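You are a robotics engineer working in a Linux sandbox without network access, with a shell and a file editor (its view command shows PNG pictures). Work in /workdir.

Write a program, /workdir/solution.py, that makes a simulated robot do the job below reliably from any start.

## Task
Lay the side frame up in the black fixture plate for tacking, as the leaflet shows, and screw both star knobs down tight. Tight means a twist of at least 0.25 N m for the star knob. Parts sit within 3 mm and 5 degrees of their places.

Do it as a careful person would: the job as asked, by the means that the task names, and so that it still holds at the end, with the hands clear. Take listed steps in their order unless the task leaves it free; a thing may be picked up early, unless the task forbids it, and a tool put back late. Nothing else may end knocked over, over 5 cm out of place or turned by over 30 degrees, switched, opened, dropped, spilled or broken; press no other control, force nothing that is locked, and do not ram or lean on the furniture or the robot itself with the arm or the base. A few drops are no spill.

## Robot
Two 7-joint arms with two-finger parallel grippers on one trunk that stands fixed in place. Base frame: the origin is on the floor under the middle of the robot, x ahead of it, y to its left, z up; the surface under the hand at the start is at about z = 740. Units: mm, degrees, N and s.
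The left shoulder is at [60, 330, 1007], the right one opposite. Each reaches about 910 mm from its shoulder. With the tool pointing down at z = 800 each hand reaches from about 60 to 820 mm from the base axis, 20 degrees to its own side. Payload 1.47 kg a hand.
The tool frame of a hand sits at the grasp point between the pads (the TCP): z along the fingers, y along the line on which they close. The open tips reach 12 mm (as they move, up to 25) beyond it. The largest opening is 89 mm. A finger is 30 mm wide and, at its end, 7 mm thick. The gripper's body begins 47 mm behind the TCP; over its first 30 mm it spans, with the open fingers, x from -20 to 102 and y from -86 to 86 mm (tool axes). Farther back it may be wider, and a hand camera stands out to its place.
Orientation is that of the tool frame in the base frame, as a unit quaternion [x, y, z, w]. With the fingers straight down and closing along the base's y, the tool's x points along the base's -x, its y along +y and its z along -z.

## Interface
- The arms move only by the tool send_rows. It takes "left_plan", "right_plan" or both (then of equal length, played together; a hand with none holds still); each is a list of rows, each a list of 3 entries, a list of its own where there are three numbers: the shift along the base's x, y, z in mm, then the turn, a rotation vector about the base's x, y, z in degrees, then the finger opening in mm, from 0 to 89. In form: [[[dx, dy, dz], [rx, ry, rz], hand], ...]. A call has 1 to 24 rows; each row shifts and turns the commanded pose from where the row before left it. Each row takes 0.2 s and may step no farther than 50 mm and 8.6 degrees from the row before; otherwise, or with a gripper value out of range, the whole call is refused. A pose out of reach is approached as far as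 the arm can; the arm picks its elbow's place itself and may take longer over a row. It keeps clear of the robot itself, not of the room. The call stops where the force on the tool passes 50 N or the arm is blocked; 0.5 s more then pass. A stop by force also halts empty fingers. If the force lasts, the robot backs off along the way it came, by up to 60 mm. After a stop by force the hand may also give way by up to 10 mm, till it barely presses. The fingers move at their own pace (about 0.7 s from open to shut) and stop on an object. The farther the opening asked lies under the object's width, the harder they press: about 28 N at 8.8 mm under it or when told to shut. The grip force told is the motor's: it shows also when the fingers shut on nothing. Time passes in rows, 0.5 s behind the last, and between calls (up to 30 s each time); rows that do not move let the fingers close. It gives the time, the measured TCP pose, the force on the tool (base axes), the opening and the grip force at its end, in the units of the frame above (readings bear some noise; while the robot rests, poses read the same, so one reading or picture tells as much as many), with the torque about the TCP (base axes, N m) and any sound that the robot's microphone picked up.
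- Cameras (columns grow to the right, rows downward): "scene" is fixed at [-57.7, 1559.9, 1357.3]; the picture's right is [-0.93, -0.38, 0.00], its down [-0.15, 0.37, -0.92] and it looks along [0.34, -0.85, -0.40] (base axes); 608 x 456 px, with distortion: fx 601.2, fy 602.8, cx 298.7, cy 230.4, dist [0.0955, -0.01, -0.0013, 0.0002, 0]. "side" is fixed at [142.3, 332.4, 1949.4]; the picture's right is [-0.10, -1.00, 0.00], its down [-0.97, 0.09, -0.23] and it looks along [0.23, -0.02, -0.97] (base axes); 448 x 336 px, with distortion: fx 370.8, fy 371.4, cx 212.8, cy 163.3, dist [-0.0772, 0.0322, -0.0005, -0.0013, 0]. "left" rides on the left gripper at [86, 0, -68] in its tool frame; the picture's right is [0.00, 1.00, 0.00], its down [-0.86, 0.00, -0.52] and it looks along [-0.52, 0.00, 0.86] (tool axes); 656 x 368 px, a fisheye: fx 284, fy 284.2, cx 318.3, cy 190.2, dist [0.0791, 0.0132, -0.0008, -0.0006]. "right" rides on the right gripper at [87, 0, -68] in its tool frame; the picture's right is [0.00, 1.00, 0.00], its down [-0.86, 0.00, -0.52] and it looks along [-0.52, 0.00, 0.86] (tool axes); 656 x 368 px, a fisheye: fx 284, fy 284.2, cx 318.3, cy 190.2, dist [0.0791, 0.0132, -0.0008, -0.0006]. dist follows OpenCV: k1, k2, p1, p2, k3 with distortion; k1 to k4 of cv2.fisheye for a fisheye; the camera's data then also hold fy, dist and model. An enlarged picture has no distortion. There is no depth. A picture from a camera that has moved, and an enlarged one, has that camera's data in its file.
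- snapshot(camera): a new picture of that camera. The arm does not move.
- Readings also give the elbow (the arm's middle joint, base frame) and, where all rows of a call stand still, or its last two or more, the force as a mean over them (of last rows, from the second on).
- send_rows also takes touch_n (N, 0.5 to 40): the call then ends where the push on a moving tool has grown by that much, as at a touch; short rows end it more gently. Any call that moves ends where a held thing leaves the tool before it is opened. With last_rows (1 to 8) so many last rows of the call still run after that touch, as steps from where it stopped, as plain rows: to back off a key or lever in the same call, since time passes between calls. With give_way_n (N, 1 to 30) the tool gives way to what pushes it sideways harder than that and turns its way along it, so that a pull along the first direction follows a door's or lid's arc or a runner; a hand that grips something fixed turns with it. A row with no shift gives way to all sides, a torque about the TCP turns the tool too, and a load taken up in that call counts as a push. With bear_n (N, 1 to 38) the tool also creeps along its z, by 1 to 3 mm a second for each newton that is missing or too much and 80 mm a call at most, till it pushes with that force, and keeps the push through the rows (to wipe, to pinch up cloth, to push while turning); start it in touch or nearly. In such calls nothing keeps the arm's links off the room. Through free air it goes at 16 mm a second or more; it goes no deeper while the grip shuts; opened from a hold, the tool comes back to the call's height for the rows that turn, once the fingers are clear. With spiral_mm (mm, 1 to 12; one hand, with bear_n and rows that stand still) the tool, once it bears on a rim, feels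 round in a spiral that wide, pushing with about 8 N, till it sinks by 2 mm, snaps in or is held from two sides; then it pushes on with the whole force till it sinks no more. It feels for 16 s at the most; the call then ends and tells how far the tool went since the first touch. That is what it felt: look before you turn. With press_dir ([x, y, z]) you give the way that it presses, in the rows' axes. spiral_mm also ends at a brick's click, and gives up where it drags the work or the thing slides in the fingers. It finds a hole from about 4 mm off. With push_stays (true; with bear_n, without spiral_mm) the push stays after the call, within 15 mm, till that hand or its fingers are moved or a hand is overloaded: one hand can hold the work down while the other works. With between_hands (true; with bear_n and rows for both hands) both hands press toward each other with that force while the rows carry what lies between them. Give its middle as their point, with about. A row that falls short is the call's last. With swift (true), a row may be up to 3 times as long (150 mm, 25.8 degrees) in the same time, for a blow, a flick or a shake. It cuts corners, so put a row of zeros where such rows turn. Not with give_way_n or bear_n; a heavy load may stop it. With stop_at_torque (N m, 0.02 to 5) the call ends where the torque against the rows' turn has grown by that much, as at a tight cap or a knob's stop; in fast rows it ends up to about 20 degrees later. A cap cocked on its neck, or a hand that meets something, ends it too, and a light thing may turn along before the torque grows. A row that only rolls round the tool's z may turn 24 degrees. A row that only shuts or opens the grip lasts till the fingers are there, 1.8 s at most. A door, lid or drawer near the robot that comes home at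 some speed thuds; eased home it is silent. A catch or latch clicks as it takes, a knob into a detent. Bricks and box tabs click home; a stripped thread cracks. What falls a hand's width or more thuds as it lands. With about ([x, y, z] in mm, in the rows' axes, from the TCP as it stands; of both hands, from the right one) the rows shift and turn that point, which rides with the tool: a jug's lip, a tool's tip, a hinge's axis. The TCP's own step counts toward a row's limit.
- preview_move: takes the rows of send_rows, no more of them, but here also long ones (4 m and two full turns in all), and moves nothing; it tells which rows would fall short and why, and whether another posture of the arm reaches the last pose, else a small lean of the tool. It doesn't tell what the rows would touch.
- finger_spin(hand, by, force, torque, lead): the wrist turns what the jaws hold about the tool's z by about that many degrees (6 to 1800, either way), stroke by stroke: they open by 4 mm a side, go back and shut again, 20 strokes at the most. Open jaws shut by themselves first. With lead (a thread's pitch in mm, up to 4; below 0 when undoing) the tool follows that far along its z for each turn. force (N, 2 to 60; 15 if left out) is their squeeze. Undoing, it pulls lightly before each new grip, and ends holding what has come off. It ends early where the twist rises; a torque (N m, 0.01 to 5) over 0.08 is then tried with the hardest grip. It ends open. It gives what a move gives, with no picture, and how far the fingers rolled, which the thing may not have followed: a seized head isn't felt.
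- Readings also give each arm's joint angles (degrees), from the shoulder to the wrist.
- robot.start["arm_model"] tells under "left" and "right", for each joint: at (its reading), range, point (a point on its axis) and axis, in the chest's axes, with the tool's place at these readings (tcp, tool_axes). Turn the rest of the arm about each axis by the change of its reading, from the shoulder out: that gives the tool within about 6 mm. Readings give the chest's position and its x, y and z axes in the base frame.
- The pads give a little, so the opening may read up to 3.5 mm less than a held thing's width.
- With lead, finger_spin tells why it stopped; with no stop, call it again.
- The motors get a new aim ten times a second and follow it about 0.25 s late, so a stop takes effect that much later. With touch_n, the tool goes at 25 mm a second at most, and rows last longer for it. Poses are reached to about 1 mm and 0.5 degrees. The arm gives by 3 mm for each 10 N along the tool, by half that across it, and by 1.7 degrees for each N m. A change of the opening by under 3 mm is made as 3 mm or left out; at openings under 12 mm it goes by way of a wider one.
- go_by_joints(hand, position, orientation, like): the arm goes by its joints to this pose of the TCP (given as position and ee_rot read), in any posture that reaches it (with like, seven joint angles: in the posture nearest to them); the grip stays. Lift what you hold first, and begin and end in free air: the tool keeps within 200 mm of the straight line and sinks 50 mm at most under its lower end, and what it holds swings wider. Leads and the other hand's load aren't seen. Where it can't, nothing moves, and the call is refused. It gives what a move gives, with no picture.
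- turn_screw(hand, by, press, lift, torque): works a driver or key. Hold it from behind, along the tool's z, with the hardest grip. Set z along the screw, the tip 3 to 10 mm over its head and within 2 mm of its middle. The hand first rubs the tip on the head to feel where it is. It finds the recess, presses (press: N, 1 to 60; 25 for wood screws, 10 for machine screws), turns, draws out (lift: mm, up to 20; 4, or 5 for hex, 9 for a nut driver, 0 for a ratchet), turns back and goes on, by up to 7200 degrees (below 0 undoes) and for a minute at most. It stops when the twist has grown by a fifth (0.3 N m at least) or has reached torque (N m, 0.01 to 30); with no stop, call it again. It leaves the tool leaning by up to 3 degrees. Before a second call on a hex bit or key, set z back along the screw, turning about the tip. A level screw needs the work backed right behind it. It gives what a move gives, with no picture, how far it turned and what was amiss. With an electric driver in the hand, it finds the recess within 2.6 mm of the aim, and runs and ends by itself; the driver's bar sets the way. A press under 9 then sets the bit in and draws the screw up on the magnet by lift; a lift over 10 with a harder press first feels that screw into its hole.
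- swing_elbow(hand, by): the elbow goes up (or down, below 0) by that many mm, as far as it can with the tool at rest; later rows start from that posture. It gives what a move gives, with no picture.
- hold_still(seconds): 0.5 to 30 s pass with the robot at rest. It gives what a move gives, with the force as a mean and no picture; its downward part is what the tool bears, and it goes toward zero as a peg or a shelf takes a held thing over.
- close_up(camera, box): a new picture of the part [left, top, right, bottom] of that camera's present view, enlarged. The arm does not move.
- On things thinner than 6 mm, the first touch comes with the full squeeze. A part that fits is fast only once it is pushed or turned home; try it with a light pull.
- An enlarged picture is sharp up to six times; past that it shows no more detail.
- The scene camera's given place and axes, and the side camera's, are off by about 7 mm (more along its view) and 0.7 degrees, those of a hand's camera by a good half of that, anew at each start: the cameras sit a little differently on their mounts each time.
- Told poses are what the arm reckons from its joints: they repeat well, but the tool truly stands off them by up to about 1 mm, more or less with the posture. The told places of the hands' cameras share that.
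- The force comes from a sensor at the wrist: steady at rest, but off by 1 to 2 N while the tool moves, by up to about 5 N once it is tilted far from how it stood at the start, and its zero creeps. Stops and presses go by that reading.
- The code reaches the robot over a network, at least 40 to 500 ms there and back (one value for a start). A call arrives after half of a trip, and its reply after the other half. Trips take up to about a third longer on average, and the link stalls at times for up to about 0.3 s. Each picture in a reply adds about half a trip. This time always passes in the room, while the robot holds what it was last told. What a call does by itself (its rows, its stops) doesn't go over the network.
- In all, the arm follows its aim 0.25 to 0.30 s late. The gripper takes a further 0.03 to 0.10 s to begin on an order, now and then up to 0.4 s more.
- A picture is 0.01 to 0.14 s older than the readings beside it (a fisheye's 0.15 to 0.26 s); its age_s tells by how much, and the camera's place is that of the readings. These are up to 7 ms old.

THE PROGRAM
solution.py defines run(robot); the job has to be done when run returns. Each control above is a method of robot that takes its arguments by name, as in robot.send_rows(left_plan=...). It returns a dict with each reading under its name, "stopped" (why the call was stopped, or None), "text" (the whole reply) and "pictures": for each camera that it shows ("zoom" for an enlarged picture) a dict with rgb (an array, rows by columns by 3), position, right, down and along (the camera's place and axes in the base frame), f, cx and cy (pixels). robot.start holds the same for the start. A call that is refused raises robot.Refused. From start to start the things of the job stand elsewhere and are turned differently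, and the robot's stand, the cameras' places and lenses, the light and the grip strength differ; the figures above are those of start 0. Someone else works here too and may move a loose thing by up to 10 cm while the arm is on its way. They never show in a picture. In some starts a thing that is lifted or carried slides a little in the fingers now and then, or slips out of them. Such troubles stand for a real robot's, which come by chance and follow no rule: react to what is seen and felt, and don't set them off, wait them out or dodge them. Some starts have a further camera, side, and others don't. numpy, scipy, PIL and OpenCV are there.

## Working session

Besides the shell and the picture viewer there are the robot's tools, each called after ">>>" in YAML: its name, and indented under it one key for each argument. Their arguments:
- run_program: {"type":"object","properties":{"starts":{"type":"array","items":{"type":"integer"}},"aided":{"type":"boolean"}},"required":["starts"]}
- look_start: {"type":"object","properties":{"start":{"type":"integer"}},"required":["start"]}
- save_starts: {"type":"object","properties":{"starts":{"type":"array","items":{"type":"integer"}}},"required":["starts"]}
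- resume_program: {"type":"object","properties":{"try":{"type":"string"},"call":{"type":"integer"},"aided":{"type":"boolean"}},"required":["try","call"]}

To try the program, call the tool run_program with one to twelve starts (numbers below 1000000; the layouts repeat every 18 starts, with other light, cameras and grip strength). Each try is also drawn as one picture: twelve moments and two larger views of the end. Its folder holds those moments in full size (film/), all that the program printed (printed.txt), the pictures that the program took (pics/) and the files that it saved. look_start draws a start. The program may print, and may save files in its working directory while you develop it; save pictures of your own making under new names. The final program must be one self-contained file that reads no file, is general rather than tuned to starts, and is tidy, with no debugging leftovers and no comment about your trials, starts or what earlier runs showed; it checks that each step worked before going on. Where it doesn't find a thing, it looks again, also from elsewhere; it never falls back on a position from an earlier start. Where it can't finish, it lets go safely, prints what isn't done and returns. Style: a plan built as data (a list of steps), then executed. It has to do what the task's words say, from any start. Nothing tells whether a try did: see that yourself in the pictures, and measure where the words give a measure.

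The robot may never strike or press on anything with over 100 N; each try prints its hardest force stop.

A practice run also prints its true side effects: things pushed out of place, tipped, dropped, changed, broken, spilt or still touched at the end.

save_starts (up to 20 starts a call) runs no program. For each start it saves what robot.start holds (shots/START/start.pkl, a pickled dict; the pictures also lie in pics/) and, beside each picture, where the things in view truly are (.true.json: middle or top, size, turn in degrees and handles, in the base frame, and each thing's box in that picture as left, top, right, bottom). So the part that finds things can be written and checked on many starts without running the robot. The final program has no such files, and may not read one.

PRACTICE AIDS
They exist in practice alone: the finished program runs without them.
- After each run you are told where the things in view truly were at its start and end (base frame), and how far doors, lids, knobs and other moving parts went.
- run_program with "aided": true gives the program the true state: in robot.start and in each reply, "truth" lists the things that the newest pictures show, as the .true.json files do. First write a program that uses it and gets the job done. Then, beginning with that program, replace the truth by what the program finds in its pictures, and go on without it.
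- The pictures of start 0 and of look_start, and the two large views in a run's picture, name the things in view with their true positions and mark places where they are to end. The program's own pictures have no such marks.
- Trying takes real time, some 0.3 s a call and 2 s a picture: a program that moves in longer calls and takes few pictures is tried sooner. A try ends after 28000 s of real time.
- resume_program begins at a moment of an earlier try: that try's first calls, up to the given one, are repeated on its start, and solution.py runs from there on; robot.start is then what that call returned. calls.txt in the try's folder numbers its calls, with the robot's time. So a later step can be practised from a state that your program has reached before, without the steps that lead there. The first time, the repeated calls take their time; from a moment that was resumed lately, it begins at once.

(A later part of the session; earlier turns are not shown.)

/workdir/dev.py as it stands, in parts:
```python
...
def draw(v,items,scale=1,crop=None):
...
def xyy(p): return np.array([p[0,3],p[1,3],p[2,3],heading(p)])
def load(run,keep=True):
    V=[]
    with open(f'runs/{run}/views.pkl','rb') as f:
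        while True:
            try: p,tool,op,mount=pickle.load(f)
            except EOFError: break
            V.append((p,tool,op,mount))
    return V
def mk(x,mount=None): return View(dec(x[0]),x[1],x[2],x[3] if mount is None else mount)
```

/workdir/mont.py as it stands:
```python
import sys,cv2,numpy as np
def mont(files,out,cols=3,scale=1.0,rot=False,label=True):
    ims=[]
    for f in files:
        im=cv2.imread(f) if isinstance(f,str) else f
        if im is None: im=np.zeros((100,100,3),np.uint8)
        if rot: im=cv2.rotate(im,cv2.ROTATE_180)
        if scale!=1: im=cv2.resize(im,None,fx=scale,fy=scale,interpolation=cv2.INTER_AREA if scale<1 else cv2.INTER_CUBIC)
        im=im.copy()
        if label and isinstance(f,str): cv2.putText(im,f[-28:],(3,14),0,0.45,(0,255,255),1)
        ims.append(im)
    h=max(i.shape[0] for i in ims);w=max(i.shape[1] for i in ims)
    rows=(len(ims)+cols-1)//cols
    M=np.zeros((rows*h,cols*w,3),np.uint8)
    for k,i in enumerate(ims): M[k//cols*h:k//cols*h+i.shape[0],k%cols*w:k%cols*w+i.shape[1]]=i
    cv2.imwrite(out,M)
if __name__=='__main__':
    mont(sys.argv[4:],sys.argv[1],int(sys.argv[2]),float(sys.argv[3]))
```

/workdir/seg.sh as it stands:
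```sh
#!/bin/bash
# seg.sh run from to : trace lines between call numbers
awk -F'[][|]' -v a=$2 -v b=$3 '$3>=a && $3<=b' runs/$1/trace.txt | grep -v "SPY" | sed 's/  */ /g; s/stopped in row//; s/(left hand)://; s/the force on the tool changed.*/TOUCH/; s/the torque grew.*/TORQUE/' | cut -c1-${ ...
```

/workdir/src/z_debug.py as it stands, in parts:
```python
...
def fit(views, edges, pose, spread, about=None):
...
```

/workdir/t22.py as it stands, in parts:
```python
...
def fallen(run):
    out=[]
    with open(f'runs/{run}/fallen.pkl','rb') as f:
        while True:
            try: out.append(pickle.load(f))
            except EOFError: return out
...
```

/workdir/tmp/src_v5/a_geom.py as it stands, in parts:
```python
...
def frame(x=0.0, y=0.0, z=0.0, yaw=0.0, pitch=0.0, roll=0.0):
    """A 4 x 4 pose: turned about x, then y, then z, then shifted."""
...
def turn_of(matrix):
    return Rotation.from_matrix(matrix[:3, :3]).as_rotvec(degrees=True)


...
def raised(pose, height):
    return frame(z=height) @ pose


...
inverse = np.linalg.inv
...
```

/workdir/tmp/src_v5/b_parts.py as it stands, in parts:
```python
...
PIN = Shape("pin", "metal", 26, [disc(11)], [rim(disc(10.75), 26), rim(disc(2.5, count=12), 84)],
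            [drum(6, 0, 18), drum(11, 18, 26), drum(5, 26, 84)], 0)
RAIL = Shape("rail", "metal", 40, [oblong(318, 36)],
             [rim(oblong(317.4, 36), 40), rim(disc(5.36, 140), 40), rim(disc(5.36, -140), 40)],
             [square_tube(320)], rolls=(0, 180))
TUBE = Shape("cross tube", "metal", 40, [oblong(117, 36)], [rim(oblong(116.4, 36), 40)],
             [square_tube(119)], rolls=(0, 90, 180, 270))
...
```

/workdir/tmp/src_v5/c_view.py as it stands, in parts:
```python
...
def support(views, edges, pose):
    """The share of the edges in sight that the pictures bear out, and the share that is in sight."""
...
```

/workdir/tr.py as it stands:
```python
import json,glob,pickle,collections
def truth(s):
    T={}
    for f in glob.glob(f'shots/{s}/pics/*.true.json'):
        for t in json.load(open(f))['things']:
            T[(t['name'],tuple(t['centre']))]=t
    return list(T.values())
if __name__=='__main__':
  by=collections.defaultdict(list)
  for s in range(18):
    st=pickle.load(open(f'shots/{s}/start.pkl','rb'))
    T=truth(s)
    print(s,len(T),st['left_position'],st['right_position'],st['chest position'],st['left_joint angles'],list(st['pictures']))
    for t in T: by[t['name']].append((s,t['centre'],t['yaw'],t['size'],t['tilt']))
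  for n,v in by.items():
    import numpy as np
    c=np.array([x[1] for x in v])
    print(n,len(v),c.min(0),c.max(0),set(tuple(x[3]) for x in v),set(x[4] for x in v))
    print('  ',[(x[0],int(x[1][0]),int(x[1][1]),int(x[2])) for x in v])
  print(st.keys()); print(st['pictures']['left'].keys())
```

View /workdir/tmp/a.png

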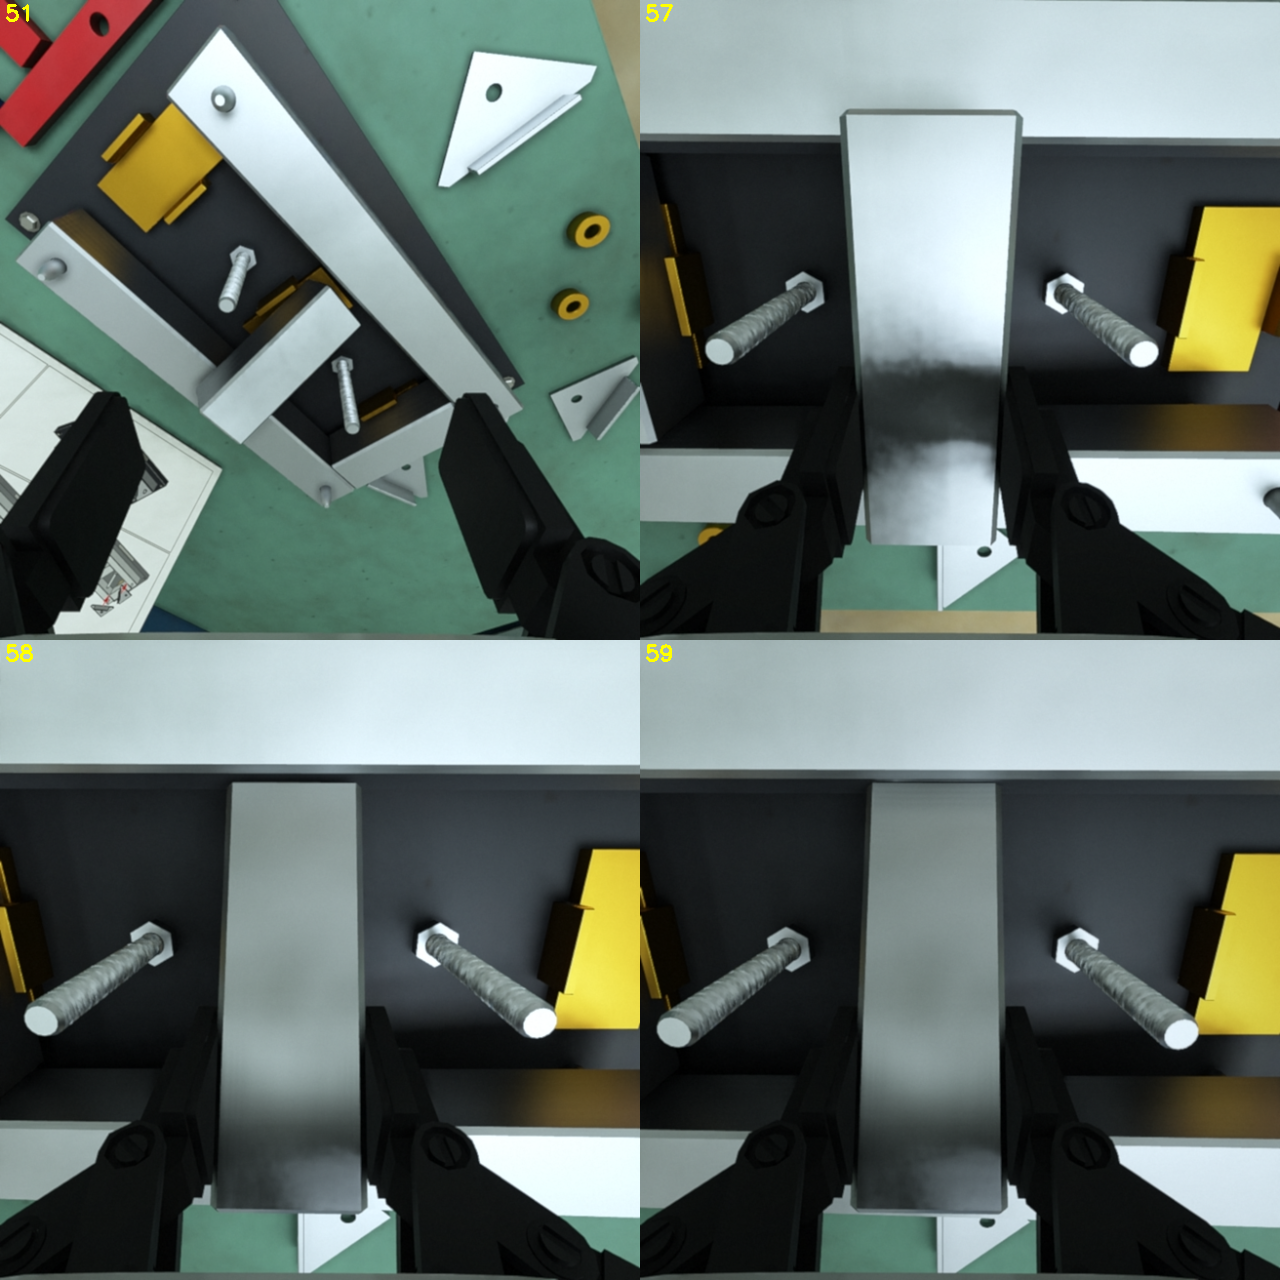

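```bash
cd /workdir && cat > t34.py <<'EOF'
exec(open('/workdir/dev.py').read())
V=load('025_start39'); F=[]
f=open('runs/025_start39/fits.pkl','rb')
while True:
    try: F.append(pickle.load(f))
    except EOFError: break
ims=[]
for n in (57,58):
    v=mk(V[n]); who,name,num,pose,r,spread,about=[x for x in F if x[2]==n][0]
    pose=raised(pose,-5); print(n,xyy(pose))
    best=max((fit([v],TUBE.edges,pose@frame(z=dz,pitch=p),[4,1,5,0,4,1]) for dz in (-12,-4,4) for p in range(-32,33,8)),key=lambda q:support([v],TUBE.edges,q)[0])
    d=inverse(pose)@best; print(d[:3,3],turn_of(d),support([v],TUBE.edges,best))
    ims+=[draw(v,[(TUBE,pose)],.7),draw(v,[(TUBE,best)],.7)]
cv2.imwrite('tmp/a.png',np.vstack([np.hstack(ims[:2]),np.hstack(ims[2:])]))
EOF
python t34.py; ./seg.sh 025_start39 323 348 170 | grep -v "VIEW\|FIT"; grep -h "LOWER cross" runs/02[0-5]*/trace.txt | grep -c True;  grep "LOWER cross" runs/02[2-5]*/trace.txt | grep False | cut -c1-150
```

```text
57 [ 556.17  250.34  812.58 -179.87]
[ 1.19  0.74 10.21] [ 0.   -1.18 -0.24] (np.float64(0.8666666666666667), np.float64(0.8333333333333334))
58 [ 558.1   250.22  797.03 -179.98]
[ 2.4   0.66 -1.08] [  0.1  -27.43  -0.46] (np.float64(0.49122807017543857), np.float64(0.7916666666666666))
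[699|323] . l [ 531.5 249.6 868.6 -179.9 11.9] J [ 7 3 3 135 -4 30 14] F [0.4, -0.6, 0.2] M [0.03, 0.05, 0.04] gap 39.9 
[700|324] . l [ 532.9 249.9 868. -179.8 11.9] J [ 7 3 3 135 -4 30 14] F [0.9, -0.5, 2.4] M [0.05, 0.1, 0.05] gap 39.9 
[701|325] . l [532.7 249.6 868.2 179.8 12.4] J [ 7 3 3 135 -5 30 14] F [0.4, -1.1, 3.3] M [-0.03, 0.11, 0.07] gap 39.9 
[702|326] . l [531.9 249.5 868.2 179.8 11.9] J [ 7 3 3 135 -4 30 13] F [1.3, -1.1, 3.2] M [0.05, 0.14, 0.07] gap 39.9 
[706|327] . l [ 532.5 250. 850.1 -180. 12.2] J [ 7 5 3 136 -6 27 15] F [-0.5, -0.7, -1.6] M [0.1, -0.05, 0.04] gap 39.9  12  TOUCH
[706|328] LOWER cross tube False off [-0.78 -0.4 33.92 -0.23 0.17 0.02]
[708|329] . l [ 531.7 249.6 849.8 -180. 12.2] J [ 7 5 3 136 -5 27 15] F [1.3, -0.2, 2.1] M [-0.02, 0.12, 0.05] gap 39.9 
[708|329] BEARS [-0.17 -0.12 0. ]
[710|330] . l [530.6 249.3 868.4 179.9 12.2] J [ 7 3 3 136 -5 30 14] F [-0.1, -0.7, -1.6] M [0.1, 0.01, 0.03] gap 39.9 
[711|331] . l [ 534.2 250.1 865.9 -180. 11.7] J [ 7 4 3 134 -5 30 14] F [-0.4, -0.6, -1.7] M [0.1, -0.05, 0.04] gap 39.9 
[712|332] . l [ 532.9 250.1 865.7 -180. 12.1] J [ 7 3 3 135 -5 30 14] F [-0.5, -0.9, -1.7] M [0.14, -0.03, 0.05] gap 39.9 
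[713|333] . l [ 533.6 250. 865.7 -180. 12.1] J [ 7 3 3 135 -5 30 14] F [-0.3, -0.7, -1.6] M [0.1, -0.01, 0.04] gap 39.9 
[717|334] . l [ 534.6 249.3 848.3 -180. 12.1] J [ 7 6 3 136 -6 27 15] F [0.5, -0.8, -0.7] M [0.13, -0.08, 0.04] gap 39.9  13  TOUCH
[717|335] LOWER cross tube False off [-1.29 0.4 32.07 -0.11 0.06 0.01]
[719|336] . l [ 534.9 249.6 848.1 -179.9 12.1] J [ 7 6 3 136 -5 27 14] F [0.5, 0.0, 4.3] M [-0.02, 0.11, 0.09] gap 39.9 
[719|336] BEARS [-0.19 -0.15 0. ]
[721|337] . l [ 533.2 249.9 867.4 -180. 12. ] J [ 7 3 3 135 -4 30 14] F [-0.2, -0.5, -1.4] M [0.06, 0.0, 0.03] gap 39.9 
[722|338] . l [ 535.6 249.5 865.7 -180. 12. ] J [ 7 4 3 134 -5 30 14] F [0.0, -0.4, -1.7] M [0.06, 0.01, 0.03] gap 39.9 
[723|339] . l [ 535.5 249.6 866.1 -180. 12.1] J [ 7 4 3 135 -5 30 14] F [-0.4, -0.5, -1.8] M [0.07, -0.05, 0.04] gap 39.9 
[724|340] . l [ 534.4 249.8 866.9 -180. 12.1] J [ 7 3 3 135 -5 30 14] F [-0.4, -0.6, -1.5] M [0.08, -0.03, 0.03] gap 39.9 
[725|341] . l [ 534.6 249.8 866.5 -180. 12.1] J [ 7 4 3 135 -5 30 14] F [-0.4, -0.6, -2.0] M [0.08, -0.04, 0.04] gap 39.9 
[728|342] . l [ 534.3 249.6 852.4 -179.8 12.3] J [ 7 5 3 136 -6 27 15] F [-1.2, -0.3, -0.9] M [0.05, -0.03, 0.03] gap 39.9  10  TOUCH
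[728|343] LOWER cross tube False off [ 0.33 0.02 36.26 -0.09 0.29 0.24]
[730|344] . l [ 534.8 249.5 849.8 -179.9 11.6] J [ 7 6 3 135 -6 28 15] F [-1.2, -0.5, -2.0] M [0.09, 0.07, 0.02] gap 39.9 
[730|344] BEARS [-0.1 0.04 0. ]
[732|345] . l [ 534.9 249.8 870.9 -179.9 11.8] J [ 7 3 3 134 -5 31 14] F [-0.5, -0.2, -1.9] M [0.04, -0.06, 0.03] gap 39.9 
[732|345] TROUBLE the cross tube did not go home
[734|346] . l [ 534.8 249.9 871.1 -179.9 11.8] J [ 7 3 3 134 -5 31 14] F [-0.5, -0.2, -1.9] M [0.02, -0.06, 0.03] gap 39.9 
[738|347] TROUBLE the cross tube slipped out of the fingers
[738|347] . l [478.5 179.8 902.8 141. 12. ] J [ 13 -7 5 139 8 37 -27] F [-0.6, -0.4, -0.4] M [0.05, -0.1, 0.04] gap 28.5  11  the held thing left the tool; the commanded 
[738|347] DRIVE the cross tube slipped out of the fingers goal [375. 124.4 818.3 90. 12. ] n 23 [ 30.22 -4.74 0. 152.09 22.24 28.35 -79.02]
[740|348] . l [543.6 259. 939.9 140.9 20. ] J [ 8 -5 -3 132 18 37 -47] F [-0.2, -1.0, -0.5] M [0.11, -0.06, 0.07] gap 28.5 
55
runs/025_start39/trace.txt:[695|321] LOWER cross tube False off [-1.4  -0.54 52.21 -0.1  -0.07  0.12]
runs/025_start39/trace.txt:[706|328] LOWER cross tube False off [-0.78 -0.4  33.92 -0.23  0.17  0.02]
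runs/025_start39/trace.txt:[717|335] LOWER cross tube False off [-1.29  0.4  32.07 -0.11  0.06  0.01]
runs/025_start39/trace.txt:[728|343] LOWER cross tube False off [ 0.33  0.02 36.26 -0.09  0.29  0.24]
```

View /workdir/tmp/a.png

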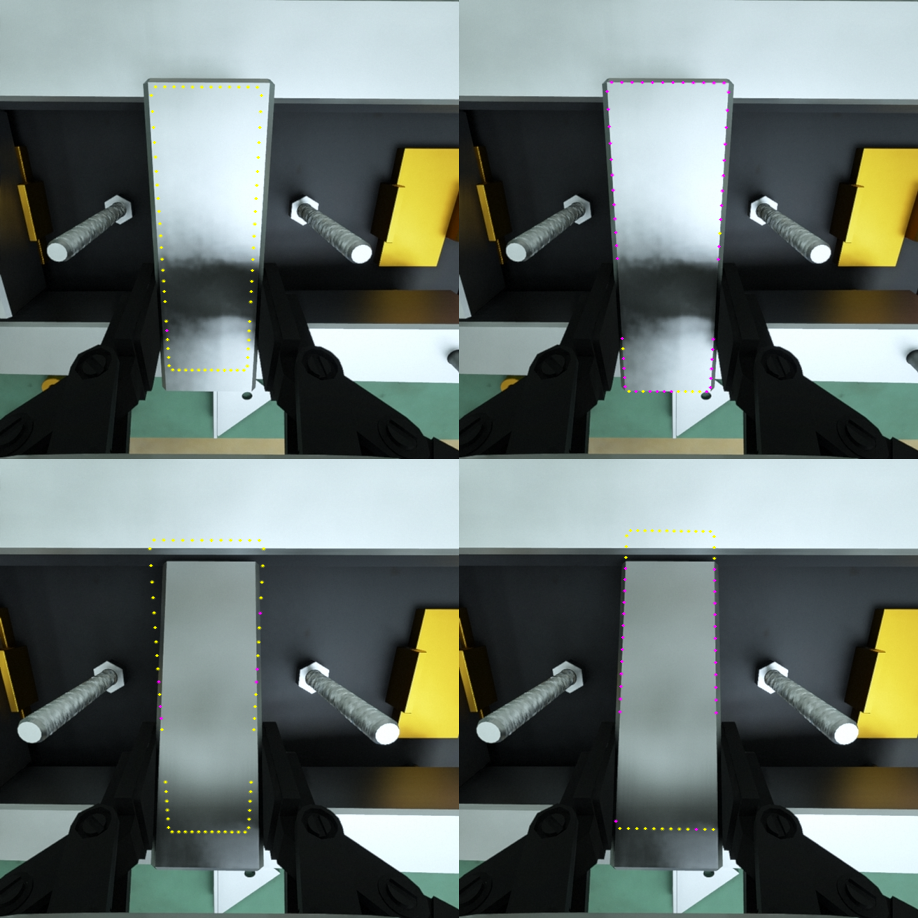

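```bash
cd /workdir && python - <<'EOF'
import pickle
f=open('runs/025_start39/fallen.pkl','rb'); k=0
while True:
    try: r=pickle.load(f)
    except EOFError: break
    if k%2==0: print(k,[(t['name'][-4:],t['centre'],t.get('tilt')) for t in r[7] if 'pin' in t['name'] or 'rail' in t['name']])
    k+=1
EOF
./seg.sh 025_start39 242 292 150 | grep -v "VIEW\|FIND\|ANY\|FIT" | awk 'NR>14' | cut -c1-140; ./seg.sh 025_start39 304 314 150 | grep -v "VIEW\|FIND\|ANY\|FIT"
```

```text
0 [(' pin', [635.0, 390.0, 789.0], 0), (' pin', [487.0, 113.0, 807.0], 4), (' pin', [635.0, 110.0, 789.0], 0), (' pin', [475.0, 392.0, 790.0], 3), ('rail', [481.0, 253.0, 802.0], 4), ('rail', [635.0, 250.0, 793.0], 0)]
2 [(' pin', [635.0, 390.0, 789.0], 0), (' pin', [485.0, 113.0, 807.0], 4), (' pin', [635.0, 110.0, 789.0], 0), (' pin', [474.0, 392.0, 790.0], 4), ('rail', [478.0, 253.0, 802.0], 4), ('rail', [636.0, 250.0, 793.0], 0)]
[544|256] . l [ 503.6 -140.2 839.6 -177.9 0.3] J [39 42 11 78 -8 60 53] F [-0.1, -0.2, -0.3] M [0.02, -0.01, 0.02] gap 88.5 
[546|257] . l [ 503.4 -140.2 839.4 -177.9 0.3] J [39 42 11 78 -8 60 53] F [-0.5, -0.6, -0.1] M [0.09, -0.06, 0.02] gap 50.4 
[550|258] . l [ 503.3 -140.5 783. -177.9 0.3] J [40 47 10 80 -9 54 54] F [-0.5, -0.5, -0.4] M [0.07, -0.07, 0.02] gap 50.4 
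[552|259] . l [ 503. -140.6 783.5 -177.9 0.5] J [40 47 10 79 -9 55 54] F [-0.3, -0.4, 0.1] M [0.09, -0.15, 0.01] gap 39.9 
[553|260] . l [ 502.6 -139.9 818.8 -177.9 0.3] J [39 44 10 79 -8 58 53] F [-0.2, -0.5, -2.0] M [0.07, -0.07, 0.02] gap 39.9 
[559|261] . l [590.3 249. 878.2 179.8 0.3] J [ 5 18 4 109 -1 53 9] F [-0.2, -0.6, -1.4] M [0.08, -0.07, 0.02] gap 39.9 
[560|262] . l [591.5 250. 866.7 179.8 0.3] J [ 6 19 3 110 -2 51 10] F [-0.3, -0.6, -1.5] M [0.08, -0.09, 0.01] gap 39.9 
[561|263] . l [591.6 250. 866.8 179.8 0.3] J [ 5 19 4 110 -2 51 10] F [-0.4, -0.6, -1.2] M [0.1, -0.11, 0.02] gap 39.9 
[562|264] . l [ 590.5 249.7 866.7 -179.7 0.4] J [ 5 19 4 110 -1 51 10] F [-0.4, -0.3, -1.6] M [0.04, -0.1, 0.03] gap 39.9 
[564|265] . l [ 590.6 250.7 868.5 -179.7 0.4] J [ 5 19 4 110 -1 51 9] F [-0.4, -0.5, -1.6] M [0.09, -0.1, 0.02] gap 39.9 
[565|266] . l [ 590.8 250.8 869.4 -179.7 0.4] J [ 5 19 4 110 -1 51 9] F [-0.3, -0.4, -0.3] M [0.05, -0.05, 0.02] gap 47.7 
[565|266] INJECTED at seat cross tube [ 590.8 250.8 869.4 -179.7 0.4]
[565|266] TROUBLE the cross tube was dropped over its seat for a test
[567|267] . l [ 539.5 249.7 939.7 -179.6 19.8] J [ 7 -7 4 136 -6 31 16] F [-0.2, -0.3, -0.5] M [0.04, -0.04, 0.04] gap 47.7 
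[569|268] . l [ 539.8 249.7 939.7 -179.6 19.7] J [ 7 -6 4 136 -6 32 16] F [-0.1, -0.2, -0.3] M [0.02, -0.02, 0.03] gap 88.8 
[573|270] . l [554.6 268.1 940.2 -89.8 5. ] J [ 4 8 5 112 -6 61 103] F [-0.2, -0.4, -0.2] M [0.07, -0.03, 0.01] gap 88.8 
[577|272] . l [ 573.5 250.4 938.3 -179.7 5. ] J [ -1 8 10 114 -3 53 11] F [-0.6, -0.4, -0.4] M [0.06, -0.09, 0.03] gap 88.8 
[577|273] TROUBLE the cross tube is not in its place
[582|274] . l [ 551.9 262.8 1009.9 -79.5 20.1] J [ 12 10 4 97 -19 82 121] F [-0.2, -0.4, 0.0] M [0.06, -0.02, 0.0] gap 88.8 
[587|276] . l [ 516.8 255.3 1006.8 171. 30.9] J [ 22 -22 -12 144 -11 27 8] F [0.1, -0.3, -0.5] M [0.03, -0.01, 0.05] gap 88.8 
[592|278] . l [ 548.3 239.2 1010. 60.7 20.3] J [ 38 14 -40 96 26 86 -127] F [-0.7, -0.8, -0.1] M [0.11, -0.09, 0.03] gap 88.8 
[594|279] . l [ 548.2 239.5 1009.8 60.7 20.4] J [ 1 11 1 97 18 82 -121] F [-0.5, -0.6, -0.3] M [0.06, -0.04, 0.02] gap 88.8 
[595|280] . l [ 548.2 239.2 1009.8 60.7 20.4] J [ 1 11 1 97 18 82 -121] F [-0.6, -0.8, -0.1] M [0.11, -0.07, 0.02] gap 88.8 
[595|281] SPOT cross tube [48, 49, 50] [554.77 249.8 790. ]
[599|282] . l [513.8 198.5 973.5 50.7 0.1] J [ 10 0 6 115 0 64 -113] F [-0.2, -0.4, -0.1] M [0.06, -0.02, 0.02] gap 88.8 
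[604|284] . l [516.1 256.9 979.4 170.7 31. ] J [ -7 -20 16 147 14 22 -10] F [-0.2, -0.9, -1.0] M [0.1, -0.1, 0.09] gap 88.8 
[606|285] . l [516.1 257. 978.8 170.6 30.8] J [ 7 -19 2 147 2 21 -2] F [0.3, -0.3, -0.8] M [0.02, -0.02, 0.05] gap 88.8 
[607|286] . l [516.2 256.9 979.2 170.6 31. ] J [ 7 -20 2 147 2 21 -2] F [0.0, -0.2, -0.6] M [0.01, -0.04, 0.05] gap 88.8 
[610|288] . l [618.4 239.1 972.8 170.7 0.2] J [ 7 18 3 92 -1 70 1] F [-0.1, -0.3, -0.2] M [0.04, -0.01, 0.02] gap 88.8 
[615|290] . l [532.4 311.3 974.1 -68.9 0.3] J [ 10 0 -7 116 0 64 114] F [-0.2, -0.3, -0.4] M [0.06, -0.03, 0.02] gap 88.8 
[615|291] MOVE cross tube left ASIDE 21.0 pick [573.2 248.7 837. 179.7 3.4] 51 put [ 530.9 603.4 778.8 -150. 20. ] 51
[635|292] . l [572.3 248.2 896.3 179.6 3.7] J [ 9 11 1 116 -2 49 10] F [-0.6, -0.2, 0.0] M [0.03, -0.08, 0.03] gap 88.8 
[662|304] . l [ 530.8 603.3 821.1 -150. 20.1] J [-19 41 -15 83 9 78 -6] F [-0.7, -0.7, 0.3] M [0.1, -0.1, 0.0] gap 50.4 
[668|305] . l [ 486.6 593.7 912. -169.9 31.2] J [-20 -3 -12 140 39 17 -57] F [0.3, 0.1, -0.9] M [0.01, -0.03, 0.04] gap 50.4 
[669|306] . l [ 486.9 593.8 912.1 -169.9 31.1] J [-20 -3 -12 140 39 17 -57] F [0.2, 0.0, -0.7] M [0.0, -0.03, 0.03] gap 88.5 
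[669|307] MOVE cross tube left direct 6.1 pick [ 502.5 586.7 786.6 -149.9 12. ] 51 put [ 530.9 249.8 819.6 -180. 12. ] 51
[672|308] . l [ 502. 586.1 841.7 -149.8 11.9] J [-16 12 -14 130 6 27 -4] F [-0.1, -0.9, -0.2] M [0.13, -0.02, 0.04] gap 88.5 
[674|310] . l [ 503.3 586.9 841.8 -149.8 11.9] J [-16 12 -14 129 6 28 -4] F [-0.2, -0.6, -0.1] M [0.09, -0.04, 0.03] gap 88.5 
[676|311] . l [ 503.3 586.7 841.9 -149.9 12.3] J [-16 12 -14 130 5 27 -4] F [-0.3, -0.4, 0.0] M [0.05, -0.04, 0.02] gap 50.4 
[680|312] . l [ 503.7 586.6 785.7 -149.8 11.9] J [-18 20 -11 130 11 19 -8] F [-0.3, -0.5, 0.0] M [0.08, -0.04, 0.04] gap 50.4 
[681|313] . l [ 503.9 586.6 786.1 -149.8 12. ] J [-18 20 -11 130 11 19 -8] F [-0.4, -0.3, 0.0] M [0.05, -0.06, 0.03] gap 50.4 
[682|314] . l [ 502.3 586.7 786.2 -149.3 12. ] J [-18 19 -12 130 11 19 -7] F [-0.2, -0.8, 0.1] M [0.11, -0.02, 0.04] gap 50.4 
```

```bash
cd /workdir && cat > t34.py <<'EOF'
exec(open('/workdir/dev.py').read())
V=load('025_start39'); ims=[]
pose=frame(474.8,249.8,773,90)
for n in (39,40,41,42,43,45):
    v=mk(V[n]); up=frame(481,253,782,90)
    cands=[fit([v],RAIL.edges,frame(474.8+dx,249.8,773+dz,90)@frame(pitch=p,yaw=y),[3,3,3,0,1,1]) for dx,dz,p,y in ((0,0,0,0),(6,9,3.7,2.4),(6,9,-3.7,2.4),(6,9,3.7,-2.4),(6,9,-3.7,-2.4))]
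    print(n,[np.round(support([v],RAIL.edges,q),2).tolist() for q in cands])
    ims.append(draw(v,[(RAIL,pose),(PIN,frame(474.8,109.8,747))],.66))
cv2.imwrite('tmp/a.png',np.vstack([np.hstack(ims[:3]),np.hstack(ims[3:])]))
EOF
python t34.py; ./seg.sh 025_start39 226 255 150 | grep -v "VIEW\|FIND\|ANY\|FIT" | cut -c1-140
```

```text
39 [[0.76, 1.0], [0.39, 1.0], [0.24, 1.0], [0.73, 1.0], [0.33, 1.0]]
40 [[0.48, 0.37], [0.18, 0.33], [0.33, 0.36], [0.25, 0.33], [0.44, 0.36]]
41 [[0.0, 0.0], [0.0, 0.0], [0.0, 0.0], [0.0, 0.0], [0.0, 0.0]]
42 [[0.77, 0.51], [0.75, 0.49], [0.68, 0.49], [0.42, 0.5], [0.82, 0.5]]
43 [[0.0, 0.0], [0.0, 0.0], [0.0, 0.0], [0.0, 0.0], [0.0, 0.0]]
45 [[0.58, 0.42], [0.96, 0.41], [0.28, 0.38], [0.52, 0.38], [0.41, 0.41]]
[482|226] . l [ 327.2 -15.6 911.6 -179.6 31.3] J [-13 -36 75 145 13 30 53] F [0.4, 0.0, -0.8] M [0.0, -0.01, 0.03] gap 88.8 
[485|227] . l [ 326.8 -15.4 911.8 -179.7 31.1] J [ 59 -9 3 143 -44 40 95] F [0.1, -0.3, -0.5] M [0.04, -0.02, 0.05] gap 88.8 
[486|228] . l [ 326.9 -15.2 911.6 -179.7 31. ] J [ 58 -9 3 143 -44 40 95] F [0.3, -0.1, -0.7] M [0.02, -0.01, 0.04] gap 88.8 
[486|229] MOVE cross tube left direct 5.9 pick [ 367.7 -16. 784. -180. 0. ] 51 put [ 554.8 389.8 817. -180. 0. ] 51
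[490|230] . l [ 368. -16.5 839.6 -179.7 0.3] J [ 51 9 -3 128 1 42 48] F [0.0, -0.8, -0.2] M [0.11, 0.01, 0.02] gap 88.8 
[493|232] . l [367.9 -15.5 838.1 180. 0.3] J [ 51 9 -3 129 1 42 48] F [0.0, -0.9, -0.2] M [0.14, 0.0, 0.02] gap 88.8 
[494|233] . l [368. -15.5 838.1 179.9 0.3] J [ 51 9 -3 129 1 42 48] F [0.0, -0.5, -0.3] M [0.08, 0.01, 0.02] gap 50.7 
[498|234] . l [ 367.7 -16.7 784.2 -179.5 0.1] J [ 51 16 -2 130 1 34 48] F [0.3, -0.7, -0.4] M [0.1, 0.06, 0.02] gap 50.7 
[499|235] . l [ 367.6 -16.6 784. -179.5 0.2] J [ 51 16 -2 130 1 34 48] F [0.0, -0.2, 0.1] M [0.03, 0.01, 0.02] gap 50.7 
[501|236] . l [ 367.9 -15.6 783.9 -179.5 0.2] J [ 51 16 -3 130 1 34 48] F [0.2, -0.4, -0.1] M [0.06, 0.03, 0.02] gap 50.7 
[502|237] . l [ 367.8 -15.7 784.1 -179.9 0.4] J [ 51 16 -2 130 2 34 47] F [0.3, -0.6, -0.2] M [0.07, 0.06, 0.02] gap 39.9 
[504|238] . l [ 367.9 -15.5 819.5 -179.9 0.3] J [ 51 12 -2 129 1 39 48] F [-0.2, -0.5, -1.5] M [0.07, -0.03, 0.02] gap 39.9 
[509|239] . l [ 554.6 389.7 879. -179.9 0.2] J [ 19 13 -27 118 7 51 -12] F [-0.1, -0.7, -1.5] M [0.11, -0.01, 0.02] gap 39.9 
[510|240] . l [ 555.1 389.6 867.4 -179.9 0.2] J [ 19 14 -27 119 8 49 -12] F [-0.1, -0.6, -2.0] M [0.09, -0.01, 0.03] gap 39.9 
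[516|241] . l [ 555.6 389.7 819.2 -179.9 0.2] J [ 17 19 -25 121 12 42 -15] F [0.1, -0.2, -1.6] M [0.07, 0.01, 0.02] gap 39.9 
[518|242] . l [ 554.8 389.6 817.2 -179.9 0.2] J [ 17 19 -25 121 12 42 -15] F [-0.3, -0.3, -0.1] M [0.1, 0.1, 0.01] gap 39.9  4  TOUCH
[518|242] LOWER cross tube True off [ 0.08 0.11 0.1 -0.11 -0.11 0.11]
[519|243] . l [ 554.9 389.6 817.3 -179.9 0.2] J [ 17 19 -25 121 12 42 -15] F [0.0, -0.8, -0.1] M [0.13, 0.01, 0.02] gap 50.4 
[521|244] . l [ 554.8 389.8 851.1 -179.9 0.2] J [ 18 15 -26 120 9 47 -13] F [-0.2, -0.6, -0.3] M [0.09, -0.03, 0.02] gap 50.4 
[523|245] . l [539.7 389.3 939.8 179.9 20.3] J [ 18 -8 -26 137 -2 30 -7] F [0.0, -0.3, -0.7] M [0.04, -0.03, 0.04] gap 50.4 
[525|246] . l [539.5 389.4 939.9 179.9 20.2] J [ -7 -7 -1 137 5 30 -12] F [0.2, -0.5, -0.5] M [0.07, 0.0, 0.04] gap 50.4 
[526|247] . l [539.4 389.4 940.1 179.9 20.2] J [ -7 -7 -1 137 5 30 -12] F [0.1, -0.7, -0.7] M [0.09, -0.01, 0.05] gap 50.4 
[528|248] . l [539.4 389.4 940.1 179.9 20.2] J [ -7 -7 -1 137 5 30 -12] F [0.0, -0.2, -0.7] M [0.03, -0.03, 0.03] gap 88.5 
[528|249] STEP cross tube (0, 0)
[536|250] . l [ 427. -141.4 911.3 -178.2 31. ] J [ 41 20 20 108 -48 48 93] F [0.1, -0.1, -0.7] M [0.01, -0.03, 0.04] gap 88.5 
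[537|251] . l [ 427.1 -141.2 911.5 -177.9 30.7] J [ 59 19 1 108 -40 45 89] F [0.2, -0.3, -0.8] M [0.04, -0.04, 0.05] gap 88.5 
[538|252] . l [ 427.1 -141.4 911.2 -177.9 30.9] J [ 59 19 1 108 -40 45 89] F [0.2, -0.4, -1.0] M [0.05, -0.04, 0.05] gap 88.5 
[538|253] MOVE cross tube left direct 8.3 pick [ 502.7 -139.9 784. -177.8 0. ] 51 put [ 590.8 249.8 817. -180. 0. ] 51
[542|254] . l [ 502.1 -139.6 839.1 -177.9 0.3] J [39 42 11 79 -8 60 53] F [-0.1, -0.3, -0.1] M [0.05, -0.02, 0.01] gap 88.5 
```

View /workdir/tmp/a.png

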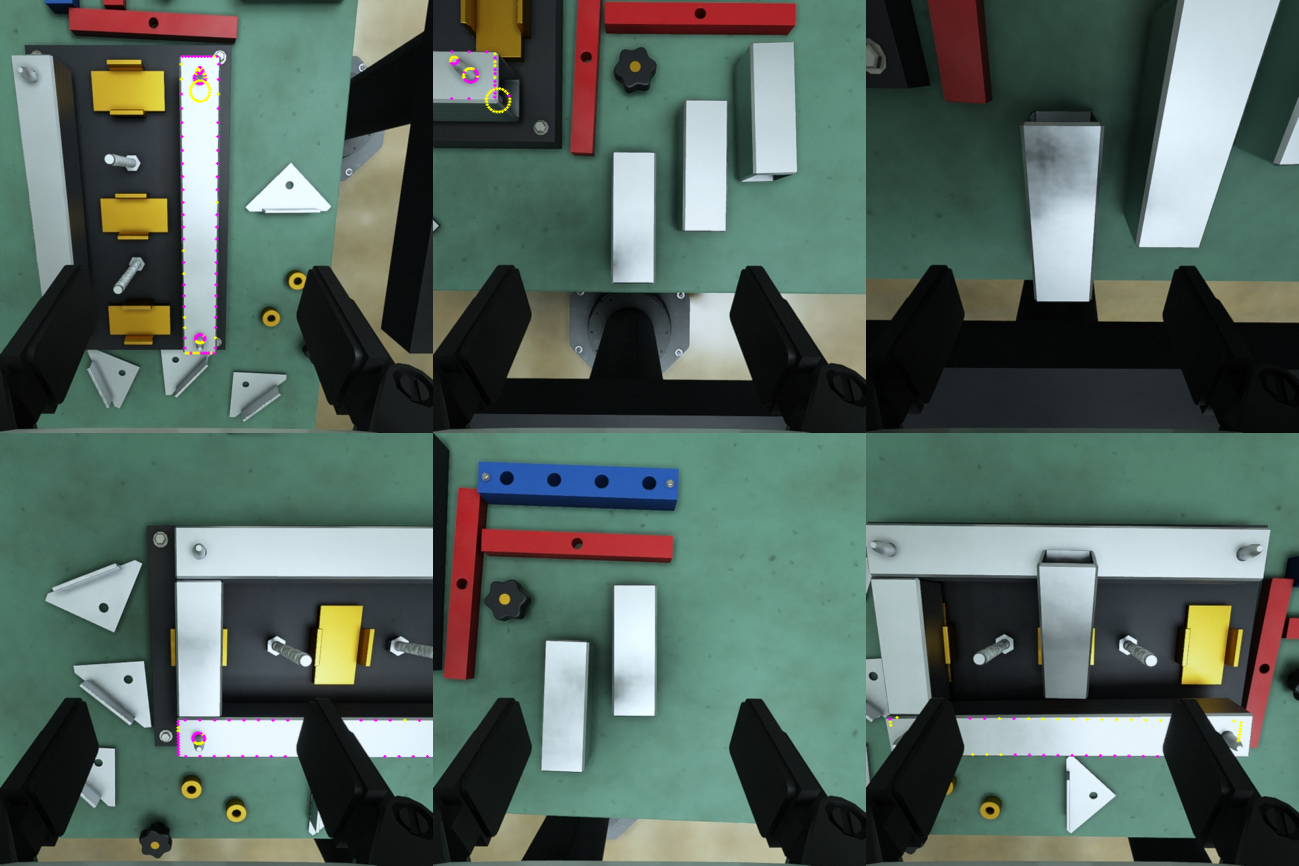

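```bash
cd /workdir && cat t18.py; cat t22.py | head -40; python - <<'EOF'
import glob,pickle
seen={}
for p in sorted(glob.glob('/workdir/runs/*/bench.pkl')):
    r=p.split('/')[-2]; n=int(r.split('start')[1]); b=pickle.load(open(p,'rb'))
    if len(b['loose'])==19 and r>'016': seen[n%18]=r
print(len(seen),' '.join(seen[k] for k in sorted(seen)), sorted(seen))
EOF
```

```text
# offline planner: plays the plan on a surveyed bench with ideal moves, checks routes
exec(open('/workdir/dev.py').read())
SH={s.name:s for s in list(globals().values()) if isinstance(s,Shape)}
class Fake:
    class Refused(Exception): pass
def job_from(path):
    d=pickle.load(open(path,'rb')); r=Fake(); r.start=d['start']; j=Job(r)
    j.bench.fixed=[Thing(SH[n],p) for n,p in d['fixed']]; j.bench.loose=[Thing(SH[n],p) for n,p in d['loose']]
    j.bench.outline=np.array(d['outline']).reshape(-1,2); j.plates=dict(zip(j.hands,d['plates'])); return j
def P(p): return np.round(np.r_[p[:3,3],heading(p),lean(p)]).astype(int)
def send(h,poses,**o):
    for a,b in zip([h.pose]+poses,poses):
        assert np.linalg.norm(a[:3,3]-b[:3,3])<50 and np.linalg.norm(turn_of(b@inverse(a)))<8.6
    h.force=0; h.pose=poses[-1]; q=h.chain.solve(h.pose); h.gap=h.opening if not h.part else h.gap
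    h.joints=q if q is not None else np.r_[h.joints[:6],h.chain.roll_for(h.pose)]; h.joints[2]=0
    return ''
Hand.send=send
Hand.look=lambda h:(h.set_fingers(89) if not h.part else None)
def shut(h,part): h.gap=part.width; h.opening=0
Hand.shut_on=shut; Hand.screw_down=lambda h,f:None
Hand.lower=lambda h,seat:(setattr(h,'pose',h.holding_at(seat)),True)[1]
Scout.refit=lambda *a:None; Bench.strike_off=lambda *a:False
def sight(j,hand,shape,seat):
    hand.look_at(apply(seat,[0,0,shape.level]),190+0.55*shape.radius,j.bench.relief(),heading(hand.pose),20); return seat
Scout.sight=sight
_pick=Job.pick
def pick(j,m):
    if m.cost>15 or not m.step or m.hand is j.right: print('  ',m.thing.shape.name,m.hand.side,'direct' if m.step else 'ASIDE',round(m.cost,1),P(m.thing.pose@m.reach),m.opening,P(m.seat@m.grip))
    _pick(j,m)
Job.pick=pick
def play(j,steps=PLAN):
    t=time.time()
    j.left.pose=pointing_down(300,640,1070,130); j.left.send([j.left.pose])
    j.right.pose=pointing_down(450,-200,1050,180); j.right.send([j.right.pose])
    try:
        for s in steps: j.carry_out(s)
        j.stand_clear()
    except Trouble as e: print('FAILED',e)
    print('  time',round(time.time()-t))
if __name__=='__main__':
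    for run_ in sys.argv[1:]:
        print(run_); play(job_from(f'runs/{run_}/bench.pkl'))
# offline: plan the recovery of a fallen thing recorded in fallen.pkl
__n=__name__; __name__='x'
exec(open('/workdir/t18.py').read())
__name__=__n
def fallen(run):
    out=[]
    with open(f'runs/{run}/fallen.pkl','rb') as f:
        while True:
            try: out.append(pickle.load(f))
            except EOFError: return out
def state(run,k):
    name,nums,centre,things,outline,pose,s,tr=fallen(run)[k]
    j=job_from(f'runs/{run}/bench.pkl')
    th=[Thing(SH[n],p) for n,p in things]
    j.bench.loose=[t for t in th if t.shape in HANDLING and abs(t.pose[2,3]-740)<1]
    j.bench.fixed=[t for t in th if t not in j.bench.loose]
    return j,Thing(SH[name],pose,tipped=True)
if __name__=='__main__':
    j,t=state(sys.argv[1],int(sys.argv[2])); j.bench.loose.append(t)
    print(t.pose)
    for part in PINCHES: print(part.shape.name,len(part.grips))
    rel=j.bench.relief(without=[t])
    for h in j.hands:
        t0=time.time(); ms=list(islice(picks(h,t,rel),5)); print(h.side,len(ms),time.time()-t0)
        for m in ms: print(round(m.cost,1),P(t.pose@m.reach),m.opening,round(lean(m.seat)),P(m.seat@m.grip))
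    print(len(j.free_seats(HANDLING[t.shape],t)))
    m=j.aside_move(t); print(m and (m.cost,P(t.pose@m.reach),P(m.seat@m.grip)))
18 020_start36 022_start55 020_start38 025_start39 023_start40 024_start41 022_start42 022_start43 025_start44 025_start45 023_start46 023_start47 025_start48 021_start49 021_start50 022_start51 020_start52 019_start17 [0, 1, 2, 3, 4, 5, 6, 7, 8, 9, 10, 11, 12, 13, 14, 15, 16, 17]
```

```bash
cd /workdir && ls && wc -l src/*.py && cat build.sh
```

```text
build.sh
dev.py
ed.py
m0.py
m1.py
m2.py
m3.py
m4.py
mont.py
pics
runs
seg.sh
shots
solution.py
src
start0
t1.py
t10.py
t11.py
t12.py
t13.py
t14.py
t15.py
t16.py
t17.py
t18.py
t19.py
t2.py
t20.py
t21.py
t22.py
t23.py
t24.py
t25.py
t26.py
t27.py
t28.py
t29.py
t3.py
t30.py
t31.py
t32.py
t33.py
t34.py
t4.py
t5.py
t6.py
t7.py
t8.py
t9.py
tmp
tr.py
tr.sh
tv.py
x1.py
x2.py
x3.py
x4.py
x5.py
x6.py
xlib.py
  117 src/a_geom.py
  161 src/b_parts.py
  275 src/c_view.py
   91 src/d_kin.py
  317 src/e_hand.py
   99 src/f_tipped.py
   79 src/g_bench.py
  231 src/h_plan.py
  468 src/i_job.py
  150 src/z_debug.py
 1988 total
#!/bin/bash
# build.sh [final] : concatenates src/ into solution.py
cd /workdir
if [ "$1" = final ]; then cat src/[a-y]_*.py > solution.py; else cat src/[a-z]_*.py > solution.py; fi
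mkdir -p tmp/b && cd tmp/b && python3 -c "import runpy; runpy.run_path('/workdir/solution.py')" && wc -l /workdir/solution.py
```

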